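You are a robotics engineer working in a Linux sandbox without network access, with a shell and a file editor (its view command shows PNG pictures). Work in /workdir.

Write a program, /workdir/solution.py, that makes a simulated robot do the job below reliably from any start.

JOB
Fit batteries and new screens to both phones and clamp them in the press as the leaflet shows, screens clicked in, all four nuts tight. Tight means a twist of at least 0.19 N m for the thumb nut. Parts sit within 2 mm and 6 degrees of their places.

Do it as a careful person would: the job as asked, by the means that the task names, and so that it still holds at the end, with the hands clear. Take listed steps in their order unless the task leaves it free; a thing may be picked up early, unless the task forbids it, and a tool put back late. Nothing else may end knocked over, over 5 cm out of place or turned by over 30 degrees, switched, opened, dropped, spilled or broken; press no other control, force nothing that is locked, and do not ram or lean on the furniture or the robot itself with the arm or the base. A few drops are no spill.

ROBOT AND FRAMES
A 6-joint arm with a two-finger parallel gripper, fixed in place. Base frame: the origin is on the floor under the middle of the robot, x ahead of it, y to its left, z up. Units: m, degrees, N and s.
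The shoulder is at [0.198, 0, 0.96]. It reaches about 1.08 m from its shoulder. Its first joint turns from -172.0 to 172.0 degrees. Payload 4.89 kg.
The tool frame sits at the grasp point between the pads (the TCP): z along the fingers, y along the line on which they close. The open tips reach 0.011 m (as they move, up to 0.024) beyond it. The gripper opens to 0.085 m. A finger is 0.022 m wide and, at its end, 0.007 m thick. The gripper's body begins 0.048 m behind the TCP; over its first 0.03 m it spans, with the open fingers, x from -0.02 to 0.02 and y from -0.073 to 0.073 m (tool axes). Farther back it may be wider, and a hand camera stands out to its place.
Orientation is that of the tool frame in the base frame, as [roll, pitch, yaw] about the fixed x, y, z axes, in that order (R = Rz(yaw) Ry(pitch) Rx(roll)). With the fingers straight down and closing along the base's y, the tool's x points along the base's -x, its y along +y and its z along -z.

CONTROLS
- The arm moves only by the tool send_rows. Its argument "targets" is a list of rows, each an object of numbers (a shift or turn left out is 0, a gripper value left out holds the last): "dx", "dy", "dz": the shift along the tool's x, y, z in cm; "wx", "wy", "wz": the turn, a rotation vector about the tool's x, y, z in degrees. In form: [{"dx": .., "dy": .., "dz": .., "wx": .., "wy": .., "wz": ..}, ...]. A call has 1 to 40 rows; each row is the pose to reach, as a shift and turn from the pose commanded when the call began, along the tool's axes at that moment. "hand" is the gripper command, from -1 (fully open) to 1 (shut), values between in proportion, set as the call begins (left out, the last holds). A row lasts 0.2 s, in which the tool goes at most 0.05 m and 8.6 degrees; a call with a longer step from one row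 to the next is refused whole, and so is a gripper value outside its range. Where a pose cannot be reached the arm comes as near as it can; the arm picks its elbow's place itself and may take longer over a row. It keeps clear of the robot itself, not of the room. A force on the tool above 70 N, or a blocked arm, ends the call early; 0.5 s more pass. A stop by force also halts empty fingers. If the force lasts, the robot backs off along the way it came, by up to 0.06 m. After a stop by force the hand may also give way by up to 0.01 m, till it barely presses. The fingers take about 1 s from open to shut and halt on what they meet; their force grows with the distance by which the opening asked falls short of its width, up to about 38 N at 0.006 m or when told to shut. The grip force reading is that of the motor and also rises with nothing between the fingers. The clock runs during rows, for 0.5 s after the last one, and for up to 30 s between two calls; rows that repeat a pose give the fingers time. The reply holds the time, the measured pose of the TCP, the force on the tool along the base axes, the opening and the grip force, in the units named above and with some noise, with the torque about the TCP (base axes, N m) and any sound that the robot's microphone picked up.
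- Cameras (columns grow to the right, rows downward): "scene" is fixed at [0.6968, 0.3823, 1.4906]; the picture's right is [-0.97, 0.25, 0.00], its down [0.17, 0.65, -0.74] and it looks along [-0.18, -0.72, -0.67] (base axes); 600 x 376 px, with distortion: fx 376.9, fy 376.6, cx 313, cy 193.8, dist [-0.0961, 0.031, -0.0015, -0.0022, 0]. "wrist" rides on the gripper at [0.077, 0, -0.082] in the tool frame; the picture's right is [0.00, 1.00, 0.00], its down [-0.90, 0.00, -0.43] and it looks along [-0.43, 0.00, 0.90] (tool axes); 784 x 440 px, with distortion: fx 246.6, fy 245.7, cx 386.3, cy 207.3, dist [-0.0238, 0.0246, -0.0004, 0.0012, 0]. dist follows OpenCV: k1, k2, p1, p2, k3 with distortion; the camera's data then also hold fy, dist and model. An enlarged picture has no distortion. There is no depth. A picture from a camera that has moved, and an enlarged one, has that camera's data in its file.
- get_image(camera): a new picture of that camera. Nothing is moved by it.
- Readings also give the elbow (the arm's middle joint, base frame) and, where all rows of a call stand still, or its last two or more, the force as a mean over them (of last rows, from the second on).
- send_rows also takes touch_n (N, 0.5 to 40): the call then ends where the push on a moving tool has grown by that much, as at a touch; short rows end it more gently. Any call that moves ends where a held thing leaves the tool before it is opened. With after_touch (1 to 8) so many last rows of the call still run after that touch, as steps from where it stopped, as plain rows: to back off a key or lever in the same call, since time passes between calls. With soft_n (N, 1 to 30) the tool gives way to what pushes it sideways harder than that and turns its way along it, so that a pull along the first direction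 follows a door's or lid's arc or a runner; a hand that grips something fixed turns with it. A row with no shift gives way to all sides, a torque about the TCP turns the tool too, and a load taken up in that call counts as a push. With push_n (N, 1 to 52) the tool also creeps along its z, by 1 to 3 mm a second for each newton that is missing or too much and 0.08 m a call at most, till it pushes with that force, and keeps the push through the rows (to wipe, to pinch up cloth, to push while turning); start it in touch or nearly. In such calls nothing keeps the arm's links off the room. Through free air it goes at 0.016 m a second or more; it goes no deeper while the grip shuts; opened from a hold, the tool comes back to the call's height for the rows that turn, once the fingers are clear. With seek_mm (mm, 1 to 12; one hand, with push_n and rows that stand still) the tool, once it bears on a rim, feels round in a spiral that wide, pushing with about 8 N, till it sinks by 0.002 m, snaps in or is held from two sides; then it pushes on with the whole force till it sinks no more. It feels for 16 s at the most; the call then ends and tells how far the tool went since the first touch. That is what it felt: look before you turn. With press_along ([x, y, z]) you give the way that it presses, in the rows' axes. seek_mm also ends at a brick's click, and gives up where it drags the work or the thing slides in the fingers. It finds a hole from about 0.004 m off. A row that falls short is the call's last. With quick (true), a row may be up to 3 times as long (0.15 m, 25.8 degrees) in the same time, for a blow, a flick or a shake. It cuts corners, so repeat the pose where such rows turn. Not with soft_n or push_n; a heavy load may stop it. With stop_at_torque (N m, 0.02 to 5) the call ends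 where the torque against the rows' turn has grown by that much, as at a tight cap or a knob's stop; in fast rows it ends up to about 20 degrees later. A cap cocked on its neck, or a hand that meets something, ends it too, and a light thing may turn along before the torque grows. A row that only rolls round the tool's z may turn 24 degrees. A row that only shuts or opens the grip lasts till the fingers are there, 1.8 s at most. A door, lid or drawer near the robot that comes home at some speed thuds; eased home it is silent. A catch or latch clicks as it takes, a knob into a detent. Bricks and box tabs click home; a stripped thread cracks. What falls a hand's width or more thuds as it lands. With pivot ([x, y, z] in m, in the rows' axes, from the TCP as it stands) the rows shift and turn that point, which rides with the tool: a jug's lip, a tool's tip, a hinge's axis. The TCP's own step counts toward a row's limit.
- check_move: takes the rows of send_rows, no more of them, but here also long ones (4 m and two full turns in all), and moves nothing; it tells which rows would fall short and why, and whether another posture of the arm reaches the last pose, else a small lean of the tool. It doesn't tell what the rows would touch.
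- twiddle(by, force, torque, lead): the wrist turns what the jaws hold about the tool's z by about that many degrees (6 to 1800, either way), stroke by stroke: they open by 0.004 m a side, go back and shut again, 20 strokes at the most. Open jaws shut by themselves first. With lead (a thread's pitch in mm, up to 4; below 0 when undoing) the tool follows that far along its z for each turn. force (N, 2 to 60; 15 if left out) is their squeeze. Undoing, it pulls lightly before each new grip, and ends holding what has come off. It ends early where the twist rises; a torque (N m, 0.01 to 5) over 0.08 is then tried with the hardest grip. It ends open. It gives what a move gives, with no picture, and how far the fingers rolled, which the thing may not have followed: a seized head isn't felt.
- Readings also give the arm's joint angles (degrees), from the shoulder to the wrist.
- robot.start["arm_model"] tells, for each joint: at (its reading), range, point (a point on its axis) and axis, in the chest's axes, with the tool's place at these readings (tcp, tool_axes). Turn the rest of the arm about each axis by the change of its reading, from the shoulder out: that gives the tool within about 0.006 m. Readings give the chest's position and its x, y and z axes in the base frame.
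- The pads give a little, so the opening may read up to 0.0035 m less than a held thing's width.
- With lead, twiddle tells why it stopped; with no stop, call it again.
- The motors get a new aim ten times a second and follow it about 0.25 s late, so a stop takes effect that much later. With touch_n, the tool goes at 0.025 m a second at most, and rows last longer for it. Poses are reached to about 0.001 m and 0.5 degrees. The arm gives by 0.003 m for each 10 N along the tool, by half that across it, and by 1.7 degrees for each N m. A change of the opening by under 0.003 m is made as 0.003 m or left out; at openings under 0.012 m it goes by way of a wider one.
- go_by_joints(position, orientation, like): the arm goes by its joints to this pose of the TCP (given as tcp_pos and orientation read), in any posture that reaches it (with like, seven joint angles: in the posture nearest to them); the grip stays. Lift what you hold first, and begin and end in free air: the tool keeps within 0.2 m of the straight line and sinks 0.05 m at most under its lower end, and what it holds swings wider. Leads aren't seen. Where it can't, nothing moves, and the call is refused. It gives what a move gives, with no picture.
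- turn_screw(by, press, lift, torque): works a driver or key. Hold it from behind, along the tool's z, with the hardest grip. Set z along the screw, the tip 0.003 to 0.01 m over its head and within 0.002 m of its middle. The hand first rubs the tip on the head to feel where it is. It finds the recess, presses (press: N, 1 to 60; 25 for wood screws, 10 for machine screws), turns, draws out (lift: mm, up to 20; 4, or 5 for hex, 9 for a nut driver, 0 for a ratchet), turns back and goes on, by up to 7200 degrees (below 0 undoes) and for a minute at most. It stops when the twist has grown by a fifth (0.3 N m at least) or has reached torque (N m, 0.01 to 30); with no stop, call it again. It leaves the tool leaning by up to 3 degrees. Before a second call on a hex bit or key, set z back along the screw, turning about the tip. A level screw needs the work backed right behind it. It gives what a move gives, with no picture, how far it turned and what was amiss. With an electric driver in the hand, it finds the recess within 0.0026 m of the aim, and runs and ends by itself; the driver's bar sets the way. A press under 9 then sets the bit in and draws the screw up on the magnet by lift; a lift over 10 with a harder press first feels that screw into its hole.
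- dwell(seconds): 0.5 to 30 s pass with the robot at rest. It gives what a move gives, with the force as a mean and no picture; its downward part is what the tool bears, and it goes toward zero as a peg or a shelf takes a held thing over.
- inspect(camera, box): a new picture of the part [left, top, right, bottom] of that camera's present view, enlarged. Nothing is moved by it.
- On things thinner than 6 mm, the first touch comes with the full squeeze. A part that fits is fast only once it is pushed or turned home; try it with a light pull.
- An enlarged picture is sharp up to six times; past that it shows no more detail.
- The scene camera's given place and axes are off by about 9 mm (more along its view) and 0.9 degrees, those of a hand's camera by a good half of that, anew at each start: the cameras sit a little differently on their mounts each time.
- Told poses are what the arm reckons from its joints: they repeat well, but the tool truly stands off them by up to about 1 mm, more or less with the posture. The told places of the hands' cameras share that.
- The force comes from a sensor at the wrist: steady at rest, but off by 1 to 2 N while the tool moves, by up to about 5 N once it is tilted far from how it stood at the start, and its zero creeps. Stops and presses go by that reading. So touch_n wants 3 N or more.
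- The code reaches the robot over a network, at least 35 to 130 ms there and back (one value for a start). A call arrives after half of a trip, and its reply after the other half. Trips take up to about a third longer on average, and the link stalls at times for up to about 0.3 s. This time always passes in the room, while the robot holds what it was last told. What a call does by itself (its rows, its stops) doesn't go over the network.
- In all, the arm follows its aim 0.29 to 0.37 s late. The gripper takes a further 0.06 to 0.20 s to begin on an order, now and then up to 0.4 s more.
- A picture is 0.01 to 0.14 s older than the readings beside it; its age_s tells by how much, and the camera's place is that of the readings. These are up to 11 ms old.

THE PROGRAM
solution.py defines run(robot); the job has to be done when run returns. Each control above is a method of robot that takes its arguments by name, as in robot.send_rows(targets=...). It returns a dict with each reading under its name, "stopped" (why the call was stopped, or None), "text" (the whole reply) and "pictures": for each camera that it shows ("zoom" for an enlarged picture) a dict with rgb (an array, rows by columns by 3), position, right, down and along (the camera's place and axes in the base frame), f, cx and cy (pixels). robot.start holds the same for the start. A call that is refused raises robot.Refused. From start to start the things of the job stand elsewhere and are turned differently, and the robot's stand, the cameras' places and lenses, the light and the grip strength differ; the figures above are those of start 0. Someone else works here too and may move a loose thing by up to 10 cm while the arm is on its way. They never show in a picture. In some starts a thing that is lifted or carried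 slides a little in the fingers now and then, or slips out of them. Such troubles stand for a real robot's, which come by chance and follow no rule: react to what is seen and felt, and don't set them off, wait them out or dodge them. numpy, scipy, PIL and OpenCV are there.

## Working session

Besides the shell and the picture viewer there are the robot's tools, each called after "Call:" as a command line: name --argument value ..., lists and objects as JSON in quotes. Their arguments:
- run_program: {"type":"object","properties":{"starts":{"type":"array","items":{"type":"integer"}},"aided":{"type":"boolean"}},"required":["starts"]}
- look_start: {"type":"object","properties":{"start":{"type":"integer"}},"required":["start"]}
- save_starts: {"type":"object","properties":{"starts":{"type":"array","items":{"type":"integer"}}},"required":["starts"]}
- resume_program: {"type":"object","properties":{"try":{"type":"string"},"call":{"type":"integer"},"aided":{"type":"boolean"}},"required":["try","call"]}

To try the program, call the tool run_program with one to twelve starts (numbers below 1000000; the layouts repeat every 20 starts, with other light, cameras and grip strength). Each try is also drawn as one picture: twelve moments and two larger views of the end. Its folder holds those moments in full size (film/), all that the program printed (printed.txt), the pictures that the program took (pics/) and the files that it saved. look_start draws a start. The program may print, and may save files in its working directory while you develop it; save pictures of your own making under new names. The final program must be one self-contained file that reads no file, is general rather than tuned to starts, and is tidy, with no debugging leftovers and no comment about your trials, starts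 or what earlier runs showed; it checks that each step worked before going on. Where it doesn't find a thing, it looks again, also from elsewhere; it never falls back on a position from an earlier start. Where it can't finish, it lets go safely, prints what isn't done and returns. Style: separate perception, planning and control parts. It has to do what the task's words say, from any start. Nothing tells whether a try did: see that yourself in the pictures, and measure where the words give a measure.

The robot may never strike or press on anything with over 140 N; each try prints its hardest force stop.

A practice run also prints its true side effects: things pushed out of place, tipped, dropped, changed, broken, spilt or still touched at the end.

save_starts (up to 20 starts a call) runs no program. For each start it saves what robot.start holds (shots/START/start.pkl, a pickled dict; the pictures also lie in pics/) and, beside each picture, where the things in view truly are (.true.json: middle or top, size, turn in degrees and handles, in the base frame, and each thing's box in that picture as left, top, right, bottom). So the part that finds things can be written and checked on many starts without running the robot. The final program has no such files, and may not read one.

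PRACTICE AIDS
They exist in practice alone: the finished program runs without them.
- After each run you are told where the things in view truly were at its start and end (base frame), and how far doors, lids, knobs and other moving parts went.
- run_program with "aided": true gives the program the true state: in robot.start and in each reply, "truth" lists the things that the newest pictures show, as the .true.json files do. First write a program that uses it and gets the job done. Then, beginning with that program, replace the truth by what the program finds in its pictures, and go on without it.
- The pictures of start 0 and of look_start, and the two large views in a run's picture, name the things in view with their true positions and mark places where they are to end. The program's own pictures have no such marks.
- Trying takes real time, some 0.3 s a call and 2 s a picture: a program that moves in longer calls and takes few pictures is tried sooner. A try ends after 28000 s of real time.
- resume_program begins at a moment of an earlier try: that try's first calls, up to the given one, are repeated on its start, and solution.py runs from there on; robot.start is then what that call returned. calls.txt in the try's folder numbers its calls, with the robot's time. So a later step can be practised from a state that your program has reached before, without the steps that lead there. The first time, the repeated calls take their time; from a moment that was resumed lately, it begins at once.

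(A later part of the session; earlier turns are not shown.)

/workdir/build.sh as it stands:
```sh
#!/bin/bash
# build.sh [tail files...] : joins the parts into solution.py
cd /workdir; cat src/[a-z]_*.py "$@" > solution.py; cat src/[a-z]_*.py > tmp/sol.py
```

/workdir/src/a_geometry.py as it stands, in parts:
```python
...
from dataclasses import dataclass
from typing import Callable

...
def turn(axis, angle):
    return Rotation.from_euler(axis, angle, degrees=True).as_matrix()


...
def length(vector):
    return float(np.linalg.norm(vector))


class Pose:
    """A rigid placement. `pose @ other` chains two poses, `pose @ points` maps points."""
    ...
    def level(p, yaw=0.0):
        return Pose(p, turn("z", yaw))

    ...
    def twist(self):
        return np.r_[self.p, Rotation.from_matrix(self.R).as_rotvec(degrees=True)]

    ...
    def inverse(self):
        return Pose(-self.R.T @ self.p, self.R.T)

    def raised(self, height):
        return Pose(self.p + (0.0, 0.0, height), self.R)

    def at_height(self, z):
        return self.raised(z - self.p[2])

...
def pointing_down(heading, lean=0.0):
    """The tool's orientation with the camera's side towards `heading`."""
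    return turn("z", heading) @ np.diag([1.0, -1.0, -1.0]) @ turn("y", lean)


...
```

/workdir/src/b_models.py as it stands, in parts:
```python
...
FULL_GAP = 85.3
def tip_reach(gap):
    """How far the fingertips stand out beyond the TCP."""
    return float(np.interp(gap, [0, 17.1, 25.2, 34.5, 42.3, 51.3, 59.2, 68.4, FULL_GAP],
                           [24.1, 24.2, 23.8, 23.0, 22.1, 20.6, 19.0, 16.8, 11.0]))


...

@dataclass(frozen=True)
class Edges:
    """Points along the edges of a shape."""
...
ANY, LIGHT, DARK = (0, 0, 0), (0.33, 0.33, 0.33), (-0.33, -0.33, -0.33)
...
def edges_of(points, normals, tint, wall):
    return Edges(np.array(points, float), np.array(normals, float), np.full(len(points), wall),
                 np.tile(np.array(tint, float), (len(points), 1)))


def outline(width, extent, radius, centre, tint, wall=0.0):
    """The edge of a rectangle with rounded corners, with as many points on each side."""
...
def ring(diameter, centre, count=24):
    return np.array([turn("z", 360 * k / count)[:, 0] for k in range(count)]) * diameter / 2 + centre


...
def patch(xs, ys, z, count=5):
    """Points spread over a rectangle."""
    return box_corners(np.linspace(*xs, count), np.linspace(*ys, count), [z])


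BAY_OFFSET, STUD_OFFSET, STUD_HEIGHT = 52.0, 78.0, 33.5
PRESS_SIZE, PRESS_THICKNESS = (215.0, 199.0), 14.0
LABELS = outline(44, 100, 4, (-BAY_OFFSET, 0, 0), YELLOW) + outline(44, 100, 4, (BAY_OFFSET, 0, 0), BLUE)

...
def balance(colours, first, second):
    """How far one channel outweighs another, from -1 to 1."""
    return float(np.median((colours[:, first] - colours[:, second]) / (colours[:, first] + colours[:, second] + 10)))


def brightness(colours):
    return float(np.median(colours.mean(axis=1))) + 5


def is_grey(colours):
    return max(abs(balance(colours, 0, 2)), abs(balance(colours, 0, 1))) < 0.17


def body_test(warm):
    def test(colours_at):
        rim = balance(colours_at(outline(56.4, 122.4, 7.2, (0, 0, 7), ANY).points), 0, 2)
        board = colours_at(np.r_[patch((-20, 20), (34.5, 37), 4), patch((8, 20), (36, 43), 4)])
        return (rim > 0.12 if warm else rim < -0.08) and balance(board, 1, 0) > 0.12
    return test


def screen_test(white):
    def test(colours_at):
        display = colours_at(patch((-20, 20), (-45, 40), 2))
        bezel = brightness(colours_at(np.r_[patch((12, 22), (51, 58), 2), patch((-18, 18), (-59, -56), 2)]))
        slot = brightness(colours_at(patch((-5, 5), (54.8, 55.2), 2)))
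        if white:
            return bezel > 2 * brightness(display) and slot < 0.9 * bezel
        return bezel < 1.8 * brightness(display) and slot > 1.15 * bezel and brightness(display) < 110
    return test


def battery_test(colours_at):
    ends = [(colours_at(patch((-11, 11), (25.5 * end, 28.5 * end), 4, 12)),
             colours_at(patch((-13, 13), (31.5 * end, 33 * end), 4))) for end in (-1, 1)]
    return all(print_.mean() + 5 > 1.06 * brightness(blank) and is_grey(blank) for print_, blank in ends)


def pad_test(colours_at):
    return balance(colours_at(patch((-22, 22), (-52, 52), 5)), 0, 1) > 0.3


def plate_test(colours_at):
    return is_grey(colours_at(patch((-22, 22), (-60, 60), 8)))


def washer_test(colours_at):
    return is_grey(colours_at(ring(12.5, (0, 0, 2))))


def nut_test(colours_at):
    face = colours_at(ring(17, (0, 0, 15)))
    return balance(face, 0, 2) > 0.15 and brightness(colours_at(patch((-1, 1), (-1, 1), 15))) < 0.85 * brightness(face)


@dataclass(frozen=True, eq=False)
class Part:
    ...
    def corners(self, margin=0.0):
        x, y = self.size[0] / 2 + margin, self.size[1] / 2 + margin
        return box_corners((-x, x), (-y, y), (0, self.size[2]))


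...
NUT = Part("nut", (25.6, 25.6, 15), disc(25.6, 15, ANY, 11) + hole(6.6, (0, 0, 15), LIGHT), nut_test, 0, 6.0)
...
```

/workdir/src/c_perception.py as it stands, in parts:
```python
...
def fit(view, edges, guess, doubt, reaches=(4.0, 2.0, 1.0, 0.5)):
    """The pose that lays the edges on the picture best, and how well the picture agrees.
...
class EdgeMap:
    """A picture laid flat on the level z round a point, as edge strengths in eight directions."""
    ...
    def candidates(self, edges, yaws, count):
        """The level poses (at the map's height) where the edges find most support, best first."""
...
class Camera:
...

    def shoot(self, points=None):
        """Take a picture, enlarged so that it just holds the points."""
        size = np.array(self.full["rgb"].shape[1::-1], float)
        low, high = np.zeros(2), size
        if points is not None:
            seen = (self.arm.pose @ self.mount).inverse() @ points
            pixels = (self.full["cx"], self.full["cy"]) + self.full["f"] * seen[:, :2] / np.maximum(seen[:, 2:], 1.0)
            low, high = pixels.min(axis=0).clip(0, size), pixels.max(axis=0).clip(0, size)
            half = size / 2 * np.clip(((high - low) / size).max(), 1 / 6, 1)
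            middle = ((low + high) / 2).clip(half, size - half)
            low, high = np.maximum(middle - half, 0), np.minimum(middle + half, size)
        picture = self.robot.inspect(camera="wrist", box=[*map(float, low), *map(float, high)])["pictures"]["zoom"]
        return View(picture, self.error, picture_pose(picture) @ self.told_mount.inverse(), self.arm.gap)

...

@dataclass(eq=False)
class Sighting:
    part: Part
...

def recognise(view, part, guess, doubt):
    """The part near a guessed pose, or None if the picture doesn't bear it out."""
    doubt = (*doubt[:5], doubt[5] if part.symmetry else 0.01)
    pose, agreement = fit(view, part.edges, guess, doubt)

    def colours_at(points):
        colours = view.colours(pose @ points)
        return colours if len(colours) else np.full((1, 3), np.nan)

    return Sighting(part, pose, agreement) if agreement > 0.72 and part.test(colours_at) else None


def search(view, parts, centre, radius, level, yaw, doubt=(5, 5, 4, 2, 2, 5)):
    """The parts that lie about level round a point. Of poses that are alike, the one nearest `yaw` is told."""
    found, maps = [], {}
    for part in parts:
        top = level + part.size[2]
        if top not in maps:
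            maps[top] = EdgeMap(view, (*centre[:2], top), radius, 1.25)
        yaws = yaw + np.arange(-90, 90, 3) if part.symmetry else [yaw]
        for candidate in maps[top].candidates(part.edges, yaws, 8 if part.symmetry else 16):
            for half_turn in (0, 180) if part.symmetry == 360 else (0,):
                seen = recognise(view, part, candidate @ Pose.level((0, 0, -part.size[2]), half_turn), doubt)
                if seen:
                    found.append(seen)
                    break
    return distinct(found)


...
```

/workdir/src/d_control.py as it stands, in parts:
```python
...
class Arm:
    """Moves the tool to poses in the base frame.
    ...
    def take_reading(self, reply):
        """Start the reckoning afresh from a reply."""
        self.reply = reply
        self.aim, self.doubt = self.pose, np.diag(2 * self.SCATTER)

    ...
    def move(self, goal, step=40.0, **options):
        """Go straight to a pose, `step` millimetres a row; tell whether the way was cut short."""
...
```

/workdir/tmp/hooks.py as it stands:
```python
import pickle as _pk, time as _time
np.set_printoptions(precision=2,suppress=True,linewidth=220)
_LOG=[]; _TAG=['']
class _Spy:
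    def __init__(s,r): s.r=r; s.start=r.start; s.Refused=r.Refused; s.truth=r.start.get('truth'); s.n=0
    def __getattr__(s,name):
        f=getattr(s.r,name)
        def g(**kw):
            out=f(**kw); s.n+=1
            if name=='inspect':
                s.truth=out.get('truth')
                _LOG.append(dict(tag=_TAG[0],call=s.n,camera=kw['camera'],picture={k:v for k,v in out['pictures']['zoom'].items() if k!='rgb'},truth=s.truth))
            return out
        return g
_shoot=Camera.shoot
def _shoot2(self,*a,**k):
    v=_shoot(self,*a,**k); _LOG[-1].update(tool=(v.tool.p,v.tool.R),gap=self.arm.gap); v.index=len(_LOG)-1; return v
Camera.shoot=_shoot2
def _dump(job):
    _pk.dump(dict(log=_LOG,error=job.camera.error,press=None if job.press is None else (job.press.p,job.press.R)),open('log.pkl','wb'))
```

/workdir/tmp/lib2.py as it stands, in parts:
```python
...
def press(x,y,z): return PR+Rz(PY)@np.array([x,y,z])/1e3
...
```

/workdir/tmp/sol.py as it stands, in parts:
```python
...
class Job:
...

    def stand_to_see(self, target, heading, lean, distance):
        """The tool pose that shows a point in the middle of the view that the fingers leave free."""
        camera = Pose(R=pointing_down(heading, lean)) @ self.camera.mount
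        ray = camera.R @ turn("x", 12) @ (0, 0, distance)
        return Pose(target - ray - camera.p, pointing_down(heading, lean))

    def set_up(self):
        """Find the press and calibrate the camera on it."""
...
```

View /workdir/tmp/a.png

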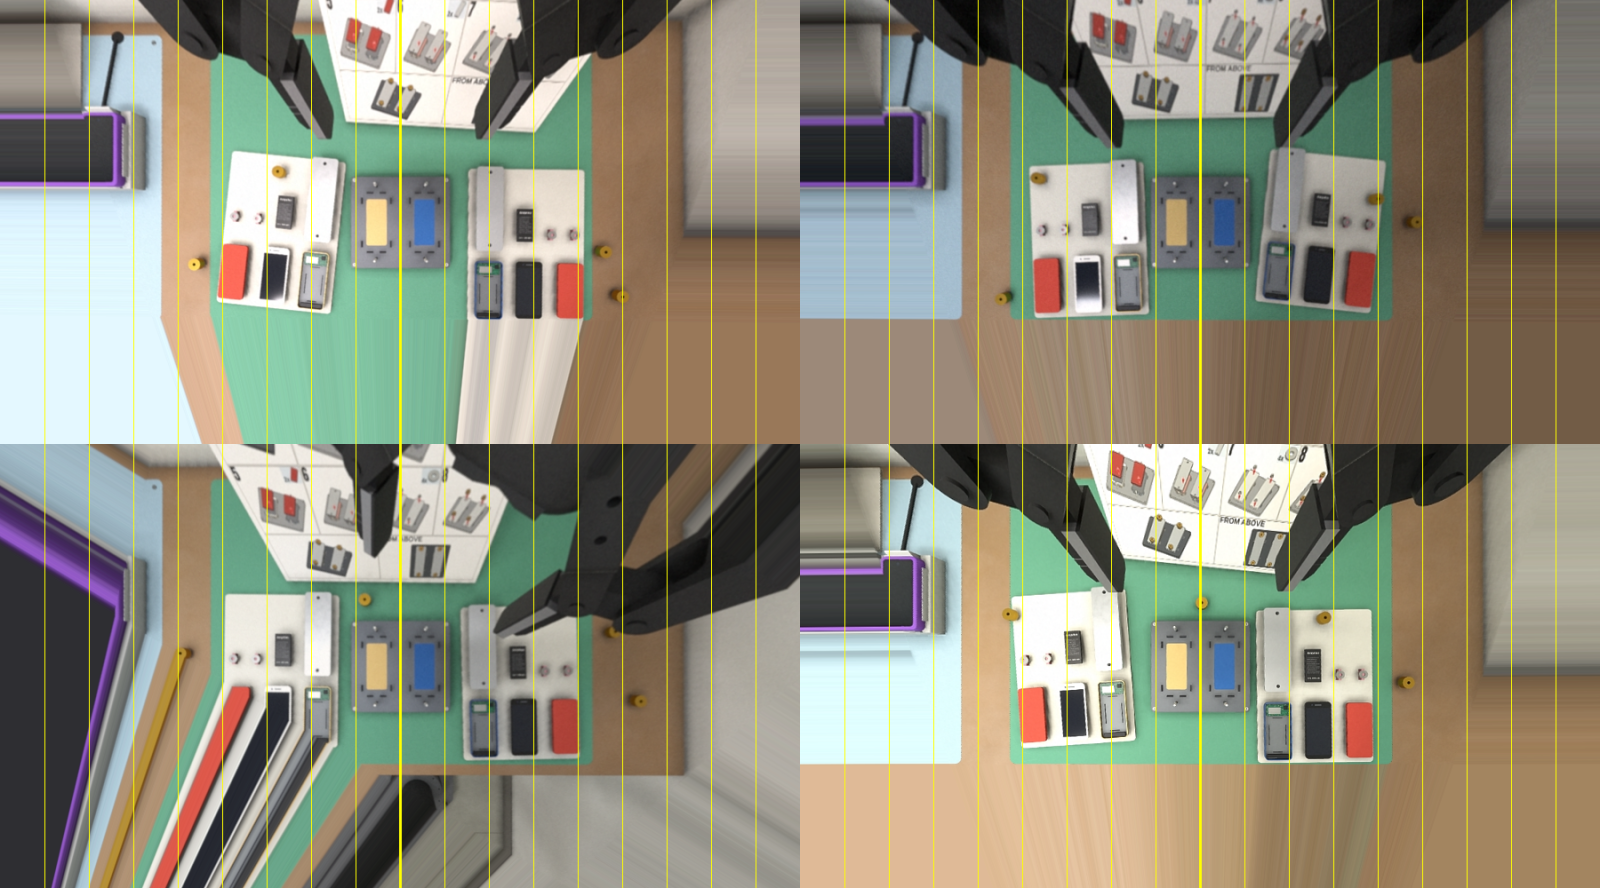

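View /workdir/tmp/b.png

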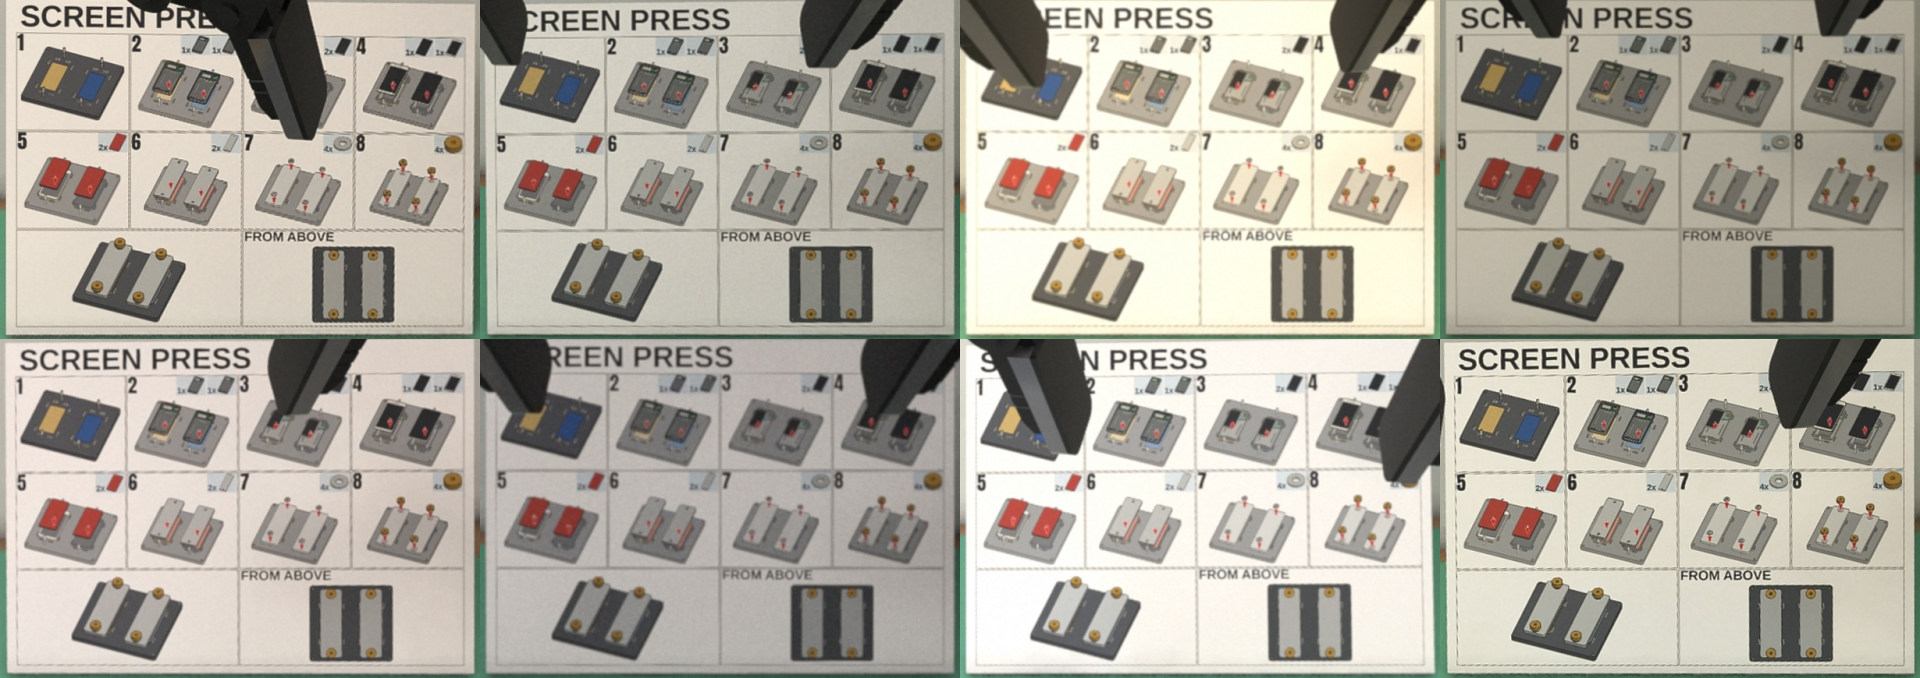

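```bash
cd /workdir; python3 - <<'E'
s=open('src/b_models.py').read()
a=s.index('def body_test'); b=s.index('@dataclass(frozen=True, eq=False)')
s=s[:a]+'''def body_test(warm):
    def test(colours_at):
        floor = colours_at(patch((-22, 22), (-40, 25), 1))
        rim = balance(colours_at(outline(56.4, 122.4, 7.2, (0, 0, 7), ANY).points), 0, 2) - balance(floor, 0, 2)
        board = colours_at(np.r_[patch((-20, 20), (34.5, 37), 4), patch((8, 20), (36, 43), 4)])
        return (rim if warm else -rim) > 0.06 and balance(board, 1, 0) - balance(floor, 1, 0) > 0.04
    return test


def screen_test(white):
    def test(colours_at):
        display = np.percentile(colours_at(patch((-20, 20), (-45, 40), 2, 7)).mean(axis=1), 25) + 5
        bezel = brightness(colours_at(patch((-20, 20), (50, 52), 2)))
        slot = brightness(colours_at(patch((-5, 5), (54.8, 55.2), 2)))
        sides = brightness(colours_at(outline(54.5, 114, 0, (0, 0, 2), ANY).points))
        if white:
            return min(bezel, sides) > 2.2 * display and slot < 1.15 * bezel
        return display < 70 and sides < 2.2 * display and slot > 1.35 * bezel
    return test


def battery_test(colours_at):
    ends = [(colours_at(patch((-11, 11), (25.5 * end, 28.5 * end), 4, 12)),
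             colours_at(patch((-13, 13), (31.5 * end, 33 * end), 4))) for end in (-1, 1)]
    return all(letters.mean() + 5 > 1.06 * brightness(blank) and is_grey(blank) for letters, blank in ends)


def pad_test(colours_at):
    return balance(colours_at(patch((-22, 22), (-52, 52), 5)), 0, 1) > 0.3


def plate_test(colours_at):
    face = colours_at(patch((-22, 22), (-60, 60), 8))
    return is_grey(face) and brightness(face) > 80


def washer_test(colours_at):
    face, middle = colours_at(ring(12.5, (0, 0, 2))), colours_at(patch((-1.5, 1.5), (-1.5, 1.5), 2))
    roughness = np.median(abs(np.diff(face.mean(axis=1), append=face[0].mean())))
    return is_grey(face) and roughness < 0.05 * brightness(face) and len(middle) > 0


def nut_test(colours_at):
    face = colours_at(ring(17, (0, 0, 15)))
    return balance(face, 0, 2) > 0.08 and balance(face, 1, 2) > 0.08 and -0.05 < balance(face, 0, 1) < 0.25


'''+s[b:]
s=s.replace('''    face, middle = colours_at(ring(12.5, (0, 0, 2))), colours_at(patch((-1.5, 1.5), (-1.5, 1.5), 2))
''','''    face = colours_at(ring(12.5, (0, 0, 2)))
''').replace(" and len(middle) > 0","")
s=s.replace('''LABELS = outline(44''','''RIB_LEVEL, BOARD_LEVEL, MAT_LEVEL = -1.0, -9.0, -14.0       # what parts rest on, from the press's upper face
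LEAFLET_WIDTH, LEAFLET_HEIGHT, LEAFLET_SLOPE = 420.0, 297.0, 60.0
LEAFLET = outline(LEAFLET_WIDTH, LEAFLET_HEIGHT, 0, (0, LEAFLET_HEIGHT / 2, 0), LIGHT)
LABELS = outline(44''').replace("PRESS_SIZE, PRESS_THICKNESS = (215.0, 199.0), 14.0","PRESS_SIZE = (215.0, 199.0)")
s=s.replace('''@dataclass(frozen=True)
class Edges:''','''def hand_spheres(gap):
    """Rows of x, y, z and radius in the tool's frame that enclose the hand, its camera and the wrist."""
    inner, tip = gap / 2, tip_reach(gap)
    finger = [(x, inner + y, tip - z, 0) for x in (-11, 0, 11) for y in (0, 7) for z in (0, 10, 20)]
    finger += [(0, inner + 5, tip - 27, 12), (0, inner + 14, tip - 46, 18), (0, gap / 4 + 31, -62, 21)]
    body = [(0, 0, -100, 45), (0, 0, -145, 48), (0, 0, -195, 50), (0, 0, -241, 62), (77, 0, -92, 30)]
    return np.r_[finger, np.multiply(finger, (1, -1, 1, 1)), body]


@dataclass(frozen=True)
class Edges:''')
open('src/b_models.py','w').write(s)

s=open('src/c_perception.py').read()
s=s.replace('''@dataclass(eq=False)
class Sighting:''','''def find_leaflet(view, press):
    """The level pose of the middle of the leaflet's foot; None if the view doesn't show it."""
    xs = np.linspace(-LEAFLET_WIDTH / 2, LEAFLET_WIDTH / 2, 40)
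    foot = edges_of([(x, 0, 0) for x in xs] + [(x, 2, 0) for x in xs[[0, -1] * 5]],
                    [(0, -1, 0)] * 40 + [(-1, 0, 0), (1, 0, 0)] * 5, ANY, 0.0)
    guesses = EdgeMap(view, press @ (0, 220, MAT_LEVEL), 350, 2.0).candidates(foot, press.yaw + np.arange(-45, 45, 1.5), 12)
    fits = [fit(view, LEAFLET, guess @ Pose(R=turn("x", LEAFLET_SLOPE)), (20, 20, 20, 3, 3, 5), (20, 10, 5, 2, 1))
            for guess in guesses]
    pose, agreement = max(fits, key=lambda result: result[1], default=(None, 0))
    return Pose.level(pose.p, pose.yaw) if agreement > 0.6 else None


@dataclass(eq=False)
class Sighting:''')
s=s.replace('''def recognise(view, part, guess, doubt):''','''def recognise(view, part, guess, doubt, least=0.72):''').replace("agreement > 0.72 and","agreement > least and")
s=s.replace("def search(view, parts, centre, radius, level, yaw, doubt=(5, 5, 4, 2, 2, 5)):","def search(view, parts, centre, radius, level, yaw, least, doubt=(5, 5, 4, 2, 2, 5)):").replace("half_turn), doubt)\n                if seen","half_turn), doubt, least)\n                if seen")
open('src/c_perception.py','w').write(s)
E
mv src/d_control.py src/e_control.py
cat > src/d_planning.py <<'E'
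# ======================================================================================
# Planning
# ======================================================================================

class Reach:
    """Tells from the lengths of the arm's links which tool poses it can take with its elbow still bent."""
    MARGIN = 14.0

    def __init__(self, start):
        model = start["arm_model"]
        points, axes = 1000 * np.array(model["point"]), np.array(model["axis"])
        self.hub = 1000 * np.array(start["chest position"]) + points[0]
        self.sideways = (points[5] - points[0]) @ axes[1]
        self.stretch = sum(length(np.cross(points[b] - points[a], axes[1])) for a, b in ((1, 3), (3, 4)))
        self.wrist = abs((points[6] - points[5]) @ axes[5])
        self.hand = abs((1000 * np.array(model["tcp"]) - points[5]) @ axes[6])

    def allows(self, pose):
        wrist = pose.p - self.hand * pose.R[:, 2] - self.hub
        bearing = np.arctan2(wrist[1], wrist[0]) - np.arcsin(self.sideways / max(length(wrist[:2]), 200.0))
        normal = np.array([-np.sin(bearing), np.cos(bearing), 0])
        outwards = np.cross(pose.R[:, 2], normal)
        forearm_end = wrist - self.wrist * outwards / length(outwards)
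        return length(np.cross(forearm_end, normal)) < self.stretch - self.MARGIN


class Solid:
    """A convex obstacle: a box in the frame `pose`, which one more plane may cut."""

    def __init__(self, pose, xs, ys, zs, cut=None):
        self.frame = pose.inverse()
        self.normals = np.r_[np.eye(3), -np.eye(3), [cut] if cut else np.zeros((0, 3))]
        self.limits = np.array([xs[1], ys[1], zs[1], -xs[0], -ys[0], -zs[0]] + [0] * bool(cut))

    def distances(self, points):
        return ((self.frame @ points) @ self.normals.T - self.limits).max(axis=1)


def solid_of(part, pose):
    (x, y, z) = part.corners()[-1]
    return Solid(pose, (-x, x), (-y, y), (0, z))


@dataclass
class Grasp:
    tool: Pose
    opening: float


class Planner:
    """Chooses where the tool goes: within reach, and clear of the press, the leaflet and the surroundings."""
    FAR = 2000.0

    def __init__(self, reach, camera, press):
        self.reach, self.camera, self.press = reach, camera, press
        self.heading = press.yaw + 270
        self.leaflet = None
        x, y, far = PRESS_SIZE[0] / 2, PRESS_SIZE[1] / 2, self.FAR
        self.low = [Solid(press, (-x, x), (-y, y), (-far, 0))]
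        self.low += [Solid(press @ Pose((bay, end, 0)), (-3, 3), (-3, 3), (0, STUD_HEIGHT))
                     for bay in (-BAY_OFFSET, BAY_OFFSET) for end in (-STUD_OFFSET, STUD_OFFSET)]
        self.tall = [Solid(press, (BENCH_END, far), (-far, far), (-far, far)),
                     Solid(press, (-far, far), (BENCH_BACK, far), (-far, far)),
                     Solid(press, (-far, NEIGHBOUR[0]), (NEIGHBOUR[1], far), (-far, 250))]

    def add_leaflet(self, pose):
        slope = np.radians(LEAFLET_SLOPE)
        self.leaflet = pose
        self.tall.append(Solid(pose, (-LEAFLET_WIDTH / 2 - 3, LEAFLET_WIDTH / 2 + 3), (-3, 300),
                               (-20, LEAFLET_HEIGHT * np.sin(slope) + 5), cut=(0, -np.sin(slope), np.cos(slope))))

    @staticmethod
    def clearance(tool, gap, solids):
        spheres = hand_spheres(gap)
        return min((solid.distances(tool @ spheres[:, :3]) - spheres[:, 3]).min() for solid in solids)

    def viewpoint(self, target, distance, swing=0.0, lean=0.0):
        """A tool pose from which the camera sees the target: from straight above, or else as nearly as can be."""
        changes = [(more_swing, more_lean) for more_swing in range(-90, 91, 15) for more_lean in range(-45, 31, 5)]
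        for more_swing, more_lean in sorted(changes, key=lambda change: abs(change[0]) + 5 * abs(change[1])):
            if abs(swing + more_swing) > 90:
                continue
            tool = self.camera.stand_to_see(target, self.heading + swing + more_swing, lean + more_lean, distance)
            sight = np.linspace(target, (tool @ self.camera.mount).p, 12)[1:]
            if (self.reach.allows(tool) and self.clearance(tool, FULL_GAP, self.tall + self.low) > 15
                    and min(solid.distances(sight).min() for solid in self.tall) > 5):
                return tool
        return None

    def grasps(self, part, pose, obstacles):
        """The ways to take a part that lies at this pose, best first."""
        width, ranked = part.size[0], []
        swings = range(-90, 91, 15) if part.symmetry == 0 else [0]
        shifts = [0] if part.symmetry == 0 else np.linspace(-0.2, 0.2, 5) * part.size[1]
        for swing, shift, lean, spare in product(swings, shifts, range(-30, 31, 5), (12, 6)):
            R = pointing_down(270 + swing, lean)
            tips = np.array([0, shift, part.tips + (0 if part is NUT else 11 * abs(np.sin(np.radians(lean))))])
            tool = pose @ Pose(tips - R[:, 2] * tip_reach(width), R)
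            cost = 0.02 * abs(swing) + 0.3 * abs(lean) + 0.1 * abs(shift) + 0.3 * (12 - spare)
            ranked.append((cost, tool, width + spare))
        rated = []
        for cost, tool, opening in ranked:
            if not (self.reach.allows(tool) and self.reach.allows(tool.raised(90))):
                continue
            near = min(self.clearance(tool, gap, self.low + obstacles) for gap in (opening, width))
            far = self.clearance(tool, opening, self.tall)
            if far > 2:
                rated.append((cost + 3 * max(0, 2.5 - near) + 0.7 * max(0, 15 - far), Grasp(tool, opening)))
        return [grasp for _, grasp in sorted(rated, key=lambda entry: entry[0])]

    def route(self, start, goal, height):
        """Poses that lead from start to goal, no lower than `height` and round the front of the leaflet."""
        def way_out(pose):
            poses = [pose.at_height(max(pose.p[2], height))]
            if self.leaflet is not None:
                depth = (self.leaflet.inverse() @ pose.p)[1] + 70 - 0.55 * (poses[0].p[2] - height)
                if depth > 0:
                    poses.append(Pose(poses[0].p - depth * self.leaflet.R[:, 1], pose.R))
            return poses

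        way = (start.inverse() @ goal).twist()
        if length((goal.p - start.p)[:2]) < 6 and length(way[3:]) < 6:
            return [goal]
        poses = [start] + way_out(start) + way_out(goal)[::-1] + [goal]
        return [b for a, b in zip(poses, poses[1:]) if length((a.inverse() @ b).twist()) > 0.5]


E
python3 - <<'E'
s=open('/workdir/src/a_geometry.py').read()
s=s.replace("from typing import Callable","from itertools import product\nfrom typing import Callable")
open('/workdir/src/a_geometry.py','w').write(s)
s=open('/workdir/src/b_models.py').read()
s=s.replace("LEAFLET_WIDTH, LEAFLET_HEIGHT, LEAFLET_SLOPE =","BENCH_END, BENCH_BACK, NEIGHBOUR = 630.0, 440.0, (-570.0, 50.0)     # walls, and the corner of the next workplace\nLEAFLET_WIDTH, LEAFLET_HEIGHT, LEAFLET_SLOPE =")
open('/workdir/src/b_models.py','w').write(s)
s=open('/workdir/src/c_perception.py').read()
s=s.replace('''    def shoot(self, points=None):''','''    def stand_to_see(self, target, heading, lean, distance):
        """The tool pose that shows a point in the middle of what the fingers leave free; at lean 0, from above."""
        tool = Pose(R=pointing_down(heading, lean + 13))
        camera = tool @ self.mount
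        return Pose(target - camera @ (turn("x", 12.5) @ (0, 0, distance)), tool.R)

    def shoot(self, points=None):''')
open('/workdir/src/c_perception.py','w').write(s)
E
cat > tmp/probe.py <<'E'
def run(robot):
    arm=Arm(robot); reach=Reach(robot.start); print(vars(reach))
    arm.move(Pose((600,-400,1050),pointing_down(146)))
    u=np.array([540,-400,0])/length([540,-400])
    for lean,z in ((0,1050),(-20,900)):
        rr=max(r for r in range(600,1100) if reach.allows(Pose((60,0,z)+u*r,pointing_down(143.5,lean))))
        arm.move(Pose((60,0,z)+u*rr,pointing_down(143.5,lean))); print(rr,arm.aim.p-arm.pose.p,arm.reply['joint angles'],arm.reply['clock'])
        g=Pose((60,0,z)+u*(rr+40),arm.aim.R); arm.move(g,step=5); print(repr(arm.reply['stopped']),arm.reply['text'][:900],g.p-arm.pose.p,(arm.pose.p-(60,0,z))@u)
        p=arm.pose; arm.robot.send_rows(targets=[{}]); r=arm.robot.send_rows(targets=[{'dx':3}]); arm.take_reading(r); print('back 30:',p.inverse()@arm.pose.p)
        arm.move(Pose((600,-400,1050),pointing_down(146)))
E
./build.sh tmp/hooks.py tmp/probe.py
```

```text
(no output)
```

Call:
run_program --starts '[0]' --aided true

```text
start 0: the program ran to its end; ended at 20 s after 11 calls; force stops 0; side effects: none; picture: runs/016_start0/film.png
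truly, at the start (base frame, m): gold phone body middle [0.619, -0.244, 0.756], turned -133.0 degrees; slim battery middle [0.774, -0.284, 0.755], turned -133.0 degrees; silicone pad middle [0.74, -0.116, 0.755], turned -133.0 degrees; press plate middle [0.746, -0.365, 0.757], turned -133.0 degrees; washer middle [0.801, -0.226, 0.754], turned -133.0 degrees; washer middle [0.835, -0.19, 0.754], turned -133.0 degrees; blue phone body middle [0.32, -0.531, 0.756], turned -131.0 degrees; slim battery middle [0.375, -0.681, 0.755], turned -131.0 degrees; silicone pad middle [0.205, -0.664, 0.755], turned -131.0 degrees; press plate middle [0.453, -0.645, 0.757], turned -131.0 degrees; washer middle [0.321, -0.714, 0.754], turned -131.0 degrees; washer middle [0.288, -0.752, 0.754], turned -131.0 degrees; white screen middle [0.679, -0.18, 0.754], turned -133.0 degrees; thumb nut middle [0.912, -0.31, 0.752], turned 81.0 degrees; thumb nut middle [0.84, -0.059, 0.747], turned -150.0 degrees; black screen middle [0.263, -0.598, 0.754], turned -131.0 degrees
truly, at the end (base frame, m): gold phone body middle [0.619, -0.244, 0.756], turned -133.0 degrees; slim battery middle [0.774, -0.284, 0.755], turned -133.0 degrees; silicone pad middle [0.74, -0.116, 0.755], turned -133.0 degrees; press plate middle [0.746, -0.365, 0.757], turned -133.0 degrees; washer middle [0.801, -0.226, 0.754], turned -133.0 degrees; washer middle [0.835, -0.19, 0.754], turned -133.0 degrees; blue phone body middle [0.32, -0.531, 0.756], turned -131.0 degrees; slim battery middle [0.375, -0.681, 0.755], turned -131.0 degrees; silicone pad middle [0.205, -0.664, 0.755], turned -131.0 degrees; press plate middle [0.453, -0.645, 0.757], turned -131.0 degrees; washer middle [0.321, -0.714, 0.754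], turned -131.0 degrees; washer middle [0.288, -0.752, 0.754], turned -131.0 degrees; white screen middle [0.679, -0.18, 0.754], turned -133.0 degrees; thumb nut middle [0.912, -0.31, 0.752], turned 81.0 degrees; thumb nut middle [0.84, -0.059, 0.747], turned -150.0 degrees; black screen middle [0.263, -0.598, 0.754], turned -131.0 degrees
{'hub': array([ 60. ,   0. , 959.9]), 'sideways': np.float64(133.9637), 'stretch': 817.005844538971, 'wrist': np.float64(100.07090000000002), 'hand': np.float64(242.02994)}
841 [-0.03 -0.1  -0.9 ] [-45.7, 55.4, 0.0, 21.1, 76.3, 90.0, -9.1] 5.2
None clock: 6.9
tcp_pos: [0.7492, -0.5106, 1.0502]
orientation: [-180.0, 0.1, 143.4]
wrist_force: [0.3, 0.2, 0.2]
ft_torque: [-0.02, 0.05, -0.01]
finger_gap: 0.0853
grip_force: 0.1
joint angles: [-45.5, 65.4, 0.0, 1.3, 66.9, 90.0, -8.9]
elbow: [0.3359, -0.271, 1.1369]
out of reach, approached as far as the arm can: row 5 (row 5: joint 3 at its end (1 is at the shoulder); short by 0.006 m and 0.0 degrees)
joints allow a turn about the tool's z of: [180.0, -160.0]
chest position: [0.0, 0.0, 0.9599]
chest axes: [[1.0, 0.0, 0.0], [0.0, 1.0, 0.0], [0.0, 0.0, 1.0]] [ 18.73 -13.8   -0.2 ] 857.7348050027003
back 30: [29.78 -0.32  0.15]
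978 [-0.16  0.03 -0.03] [-45.1, 70.1, 0.0, 21.5, 111.4, 87.2, -8.3] 13.4
None clock: 14.9
tcp_pos: [0.8585, -0.5912, 0.9008]
orientation: [-179.7, 20.3, 143.8]
wrist_force: [-1.1, 1.3, 2.9]
ft_torque: [-0.07, -0.01, -0.03]
finger_gap: 0.0853
grip_force: 0.1
joint angles: [-44.9, 80.1, 0.0, 1.1, 101.3, 87.3, -8.2]
elbow: [0.361, -0.291, 1.0329]
out of reach, approached as far as the arm can: row 4 (row 4: joint 3 at its end (1 is at the shoulder); short by 0.004 m and 0.0 degrees)
joints allow a turn about the tool's z of: [180.0, -160.0]
chest position: [0.0, 0.0001, 0.9599]
chest axes: [[1.0, 0.0, 0.0001], [0.0, 1.0, -0.0001], [-0.0001, 0.0001, 1.0]] [ 19.52 -14.74  -0.8 ] 993.5389468157155
back 30: [30.03 -0.53  0.52]
```

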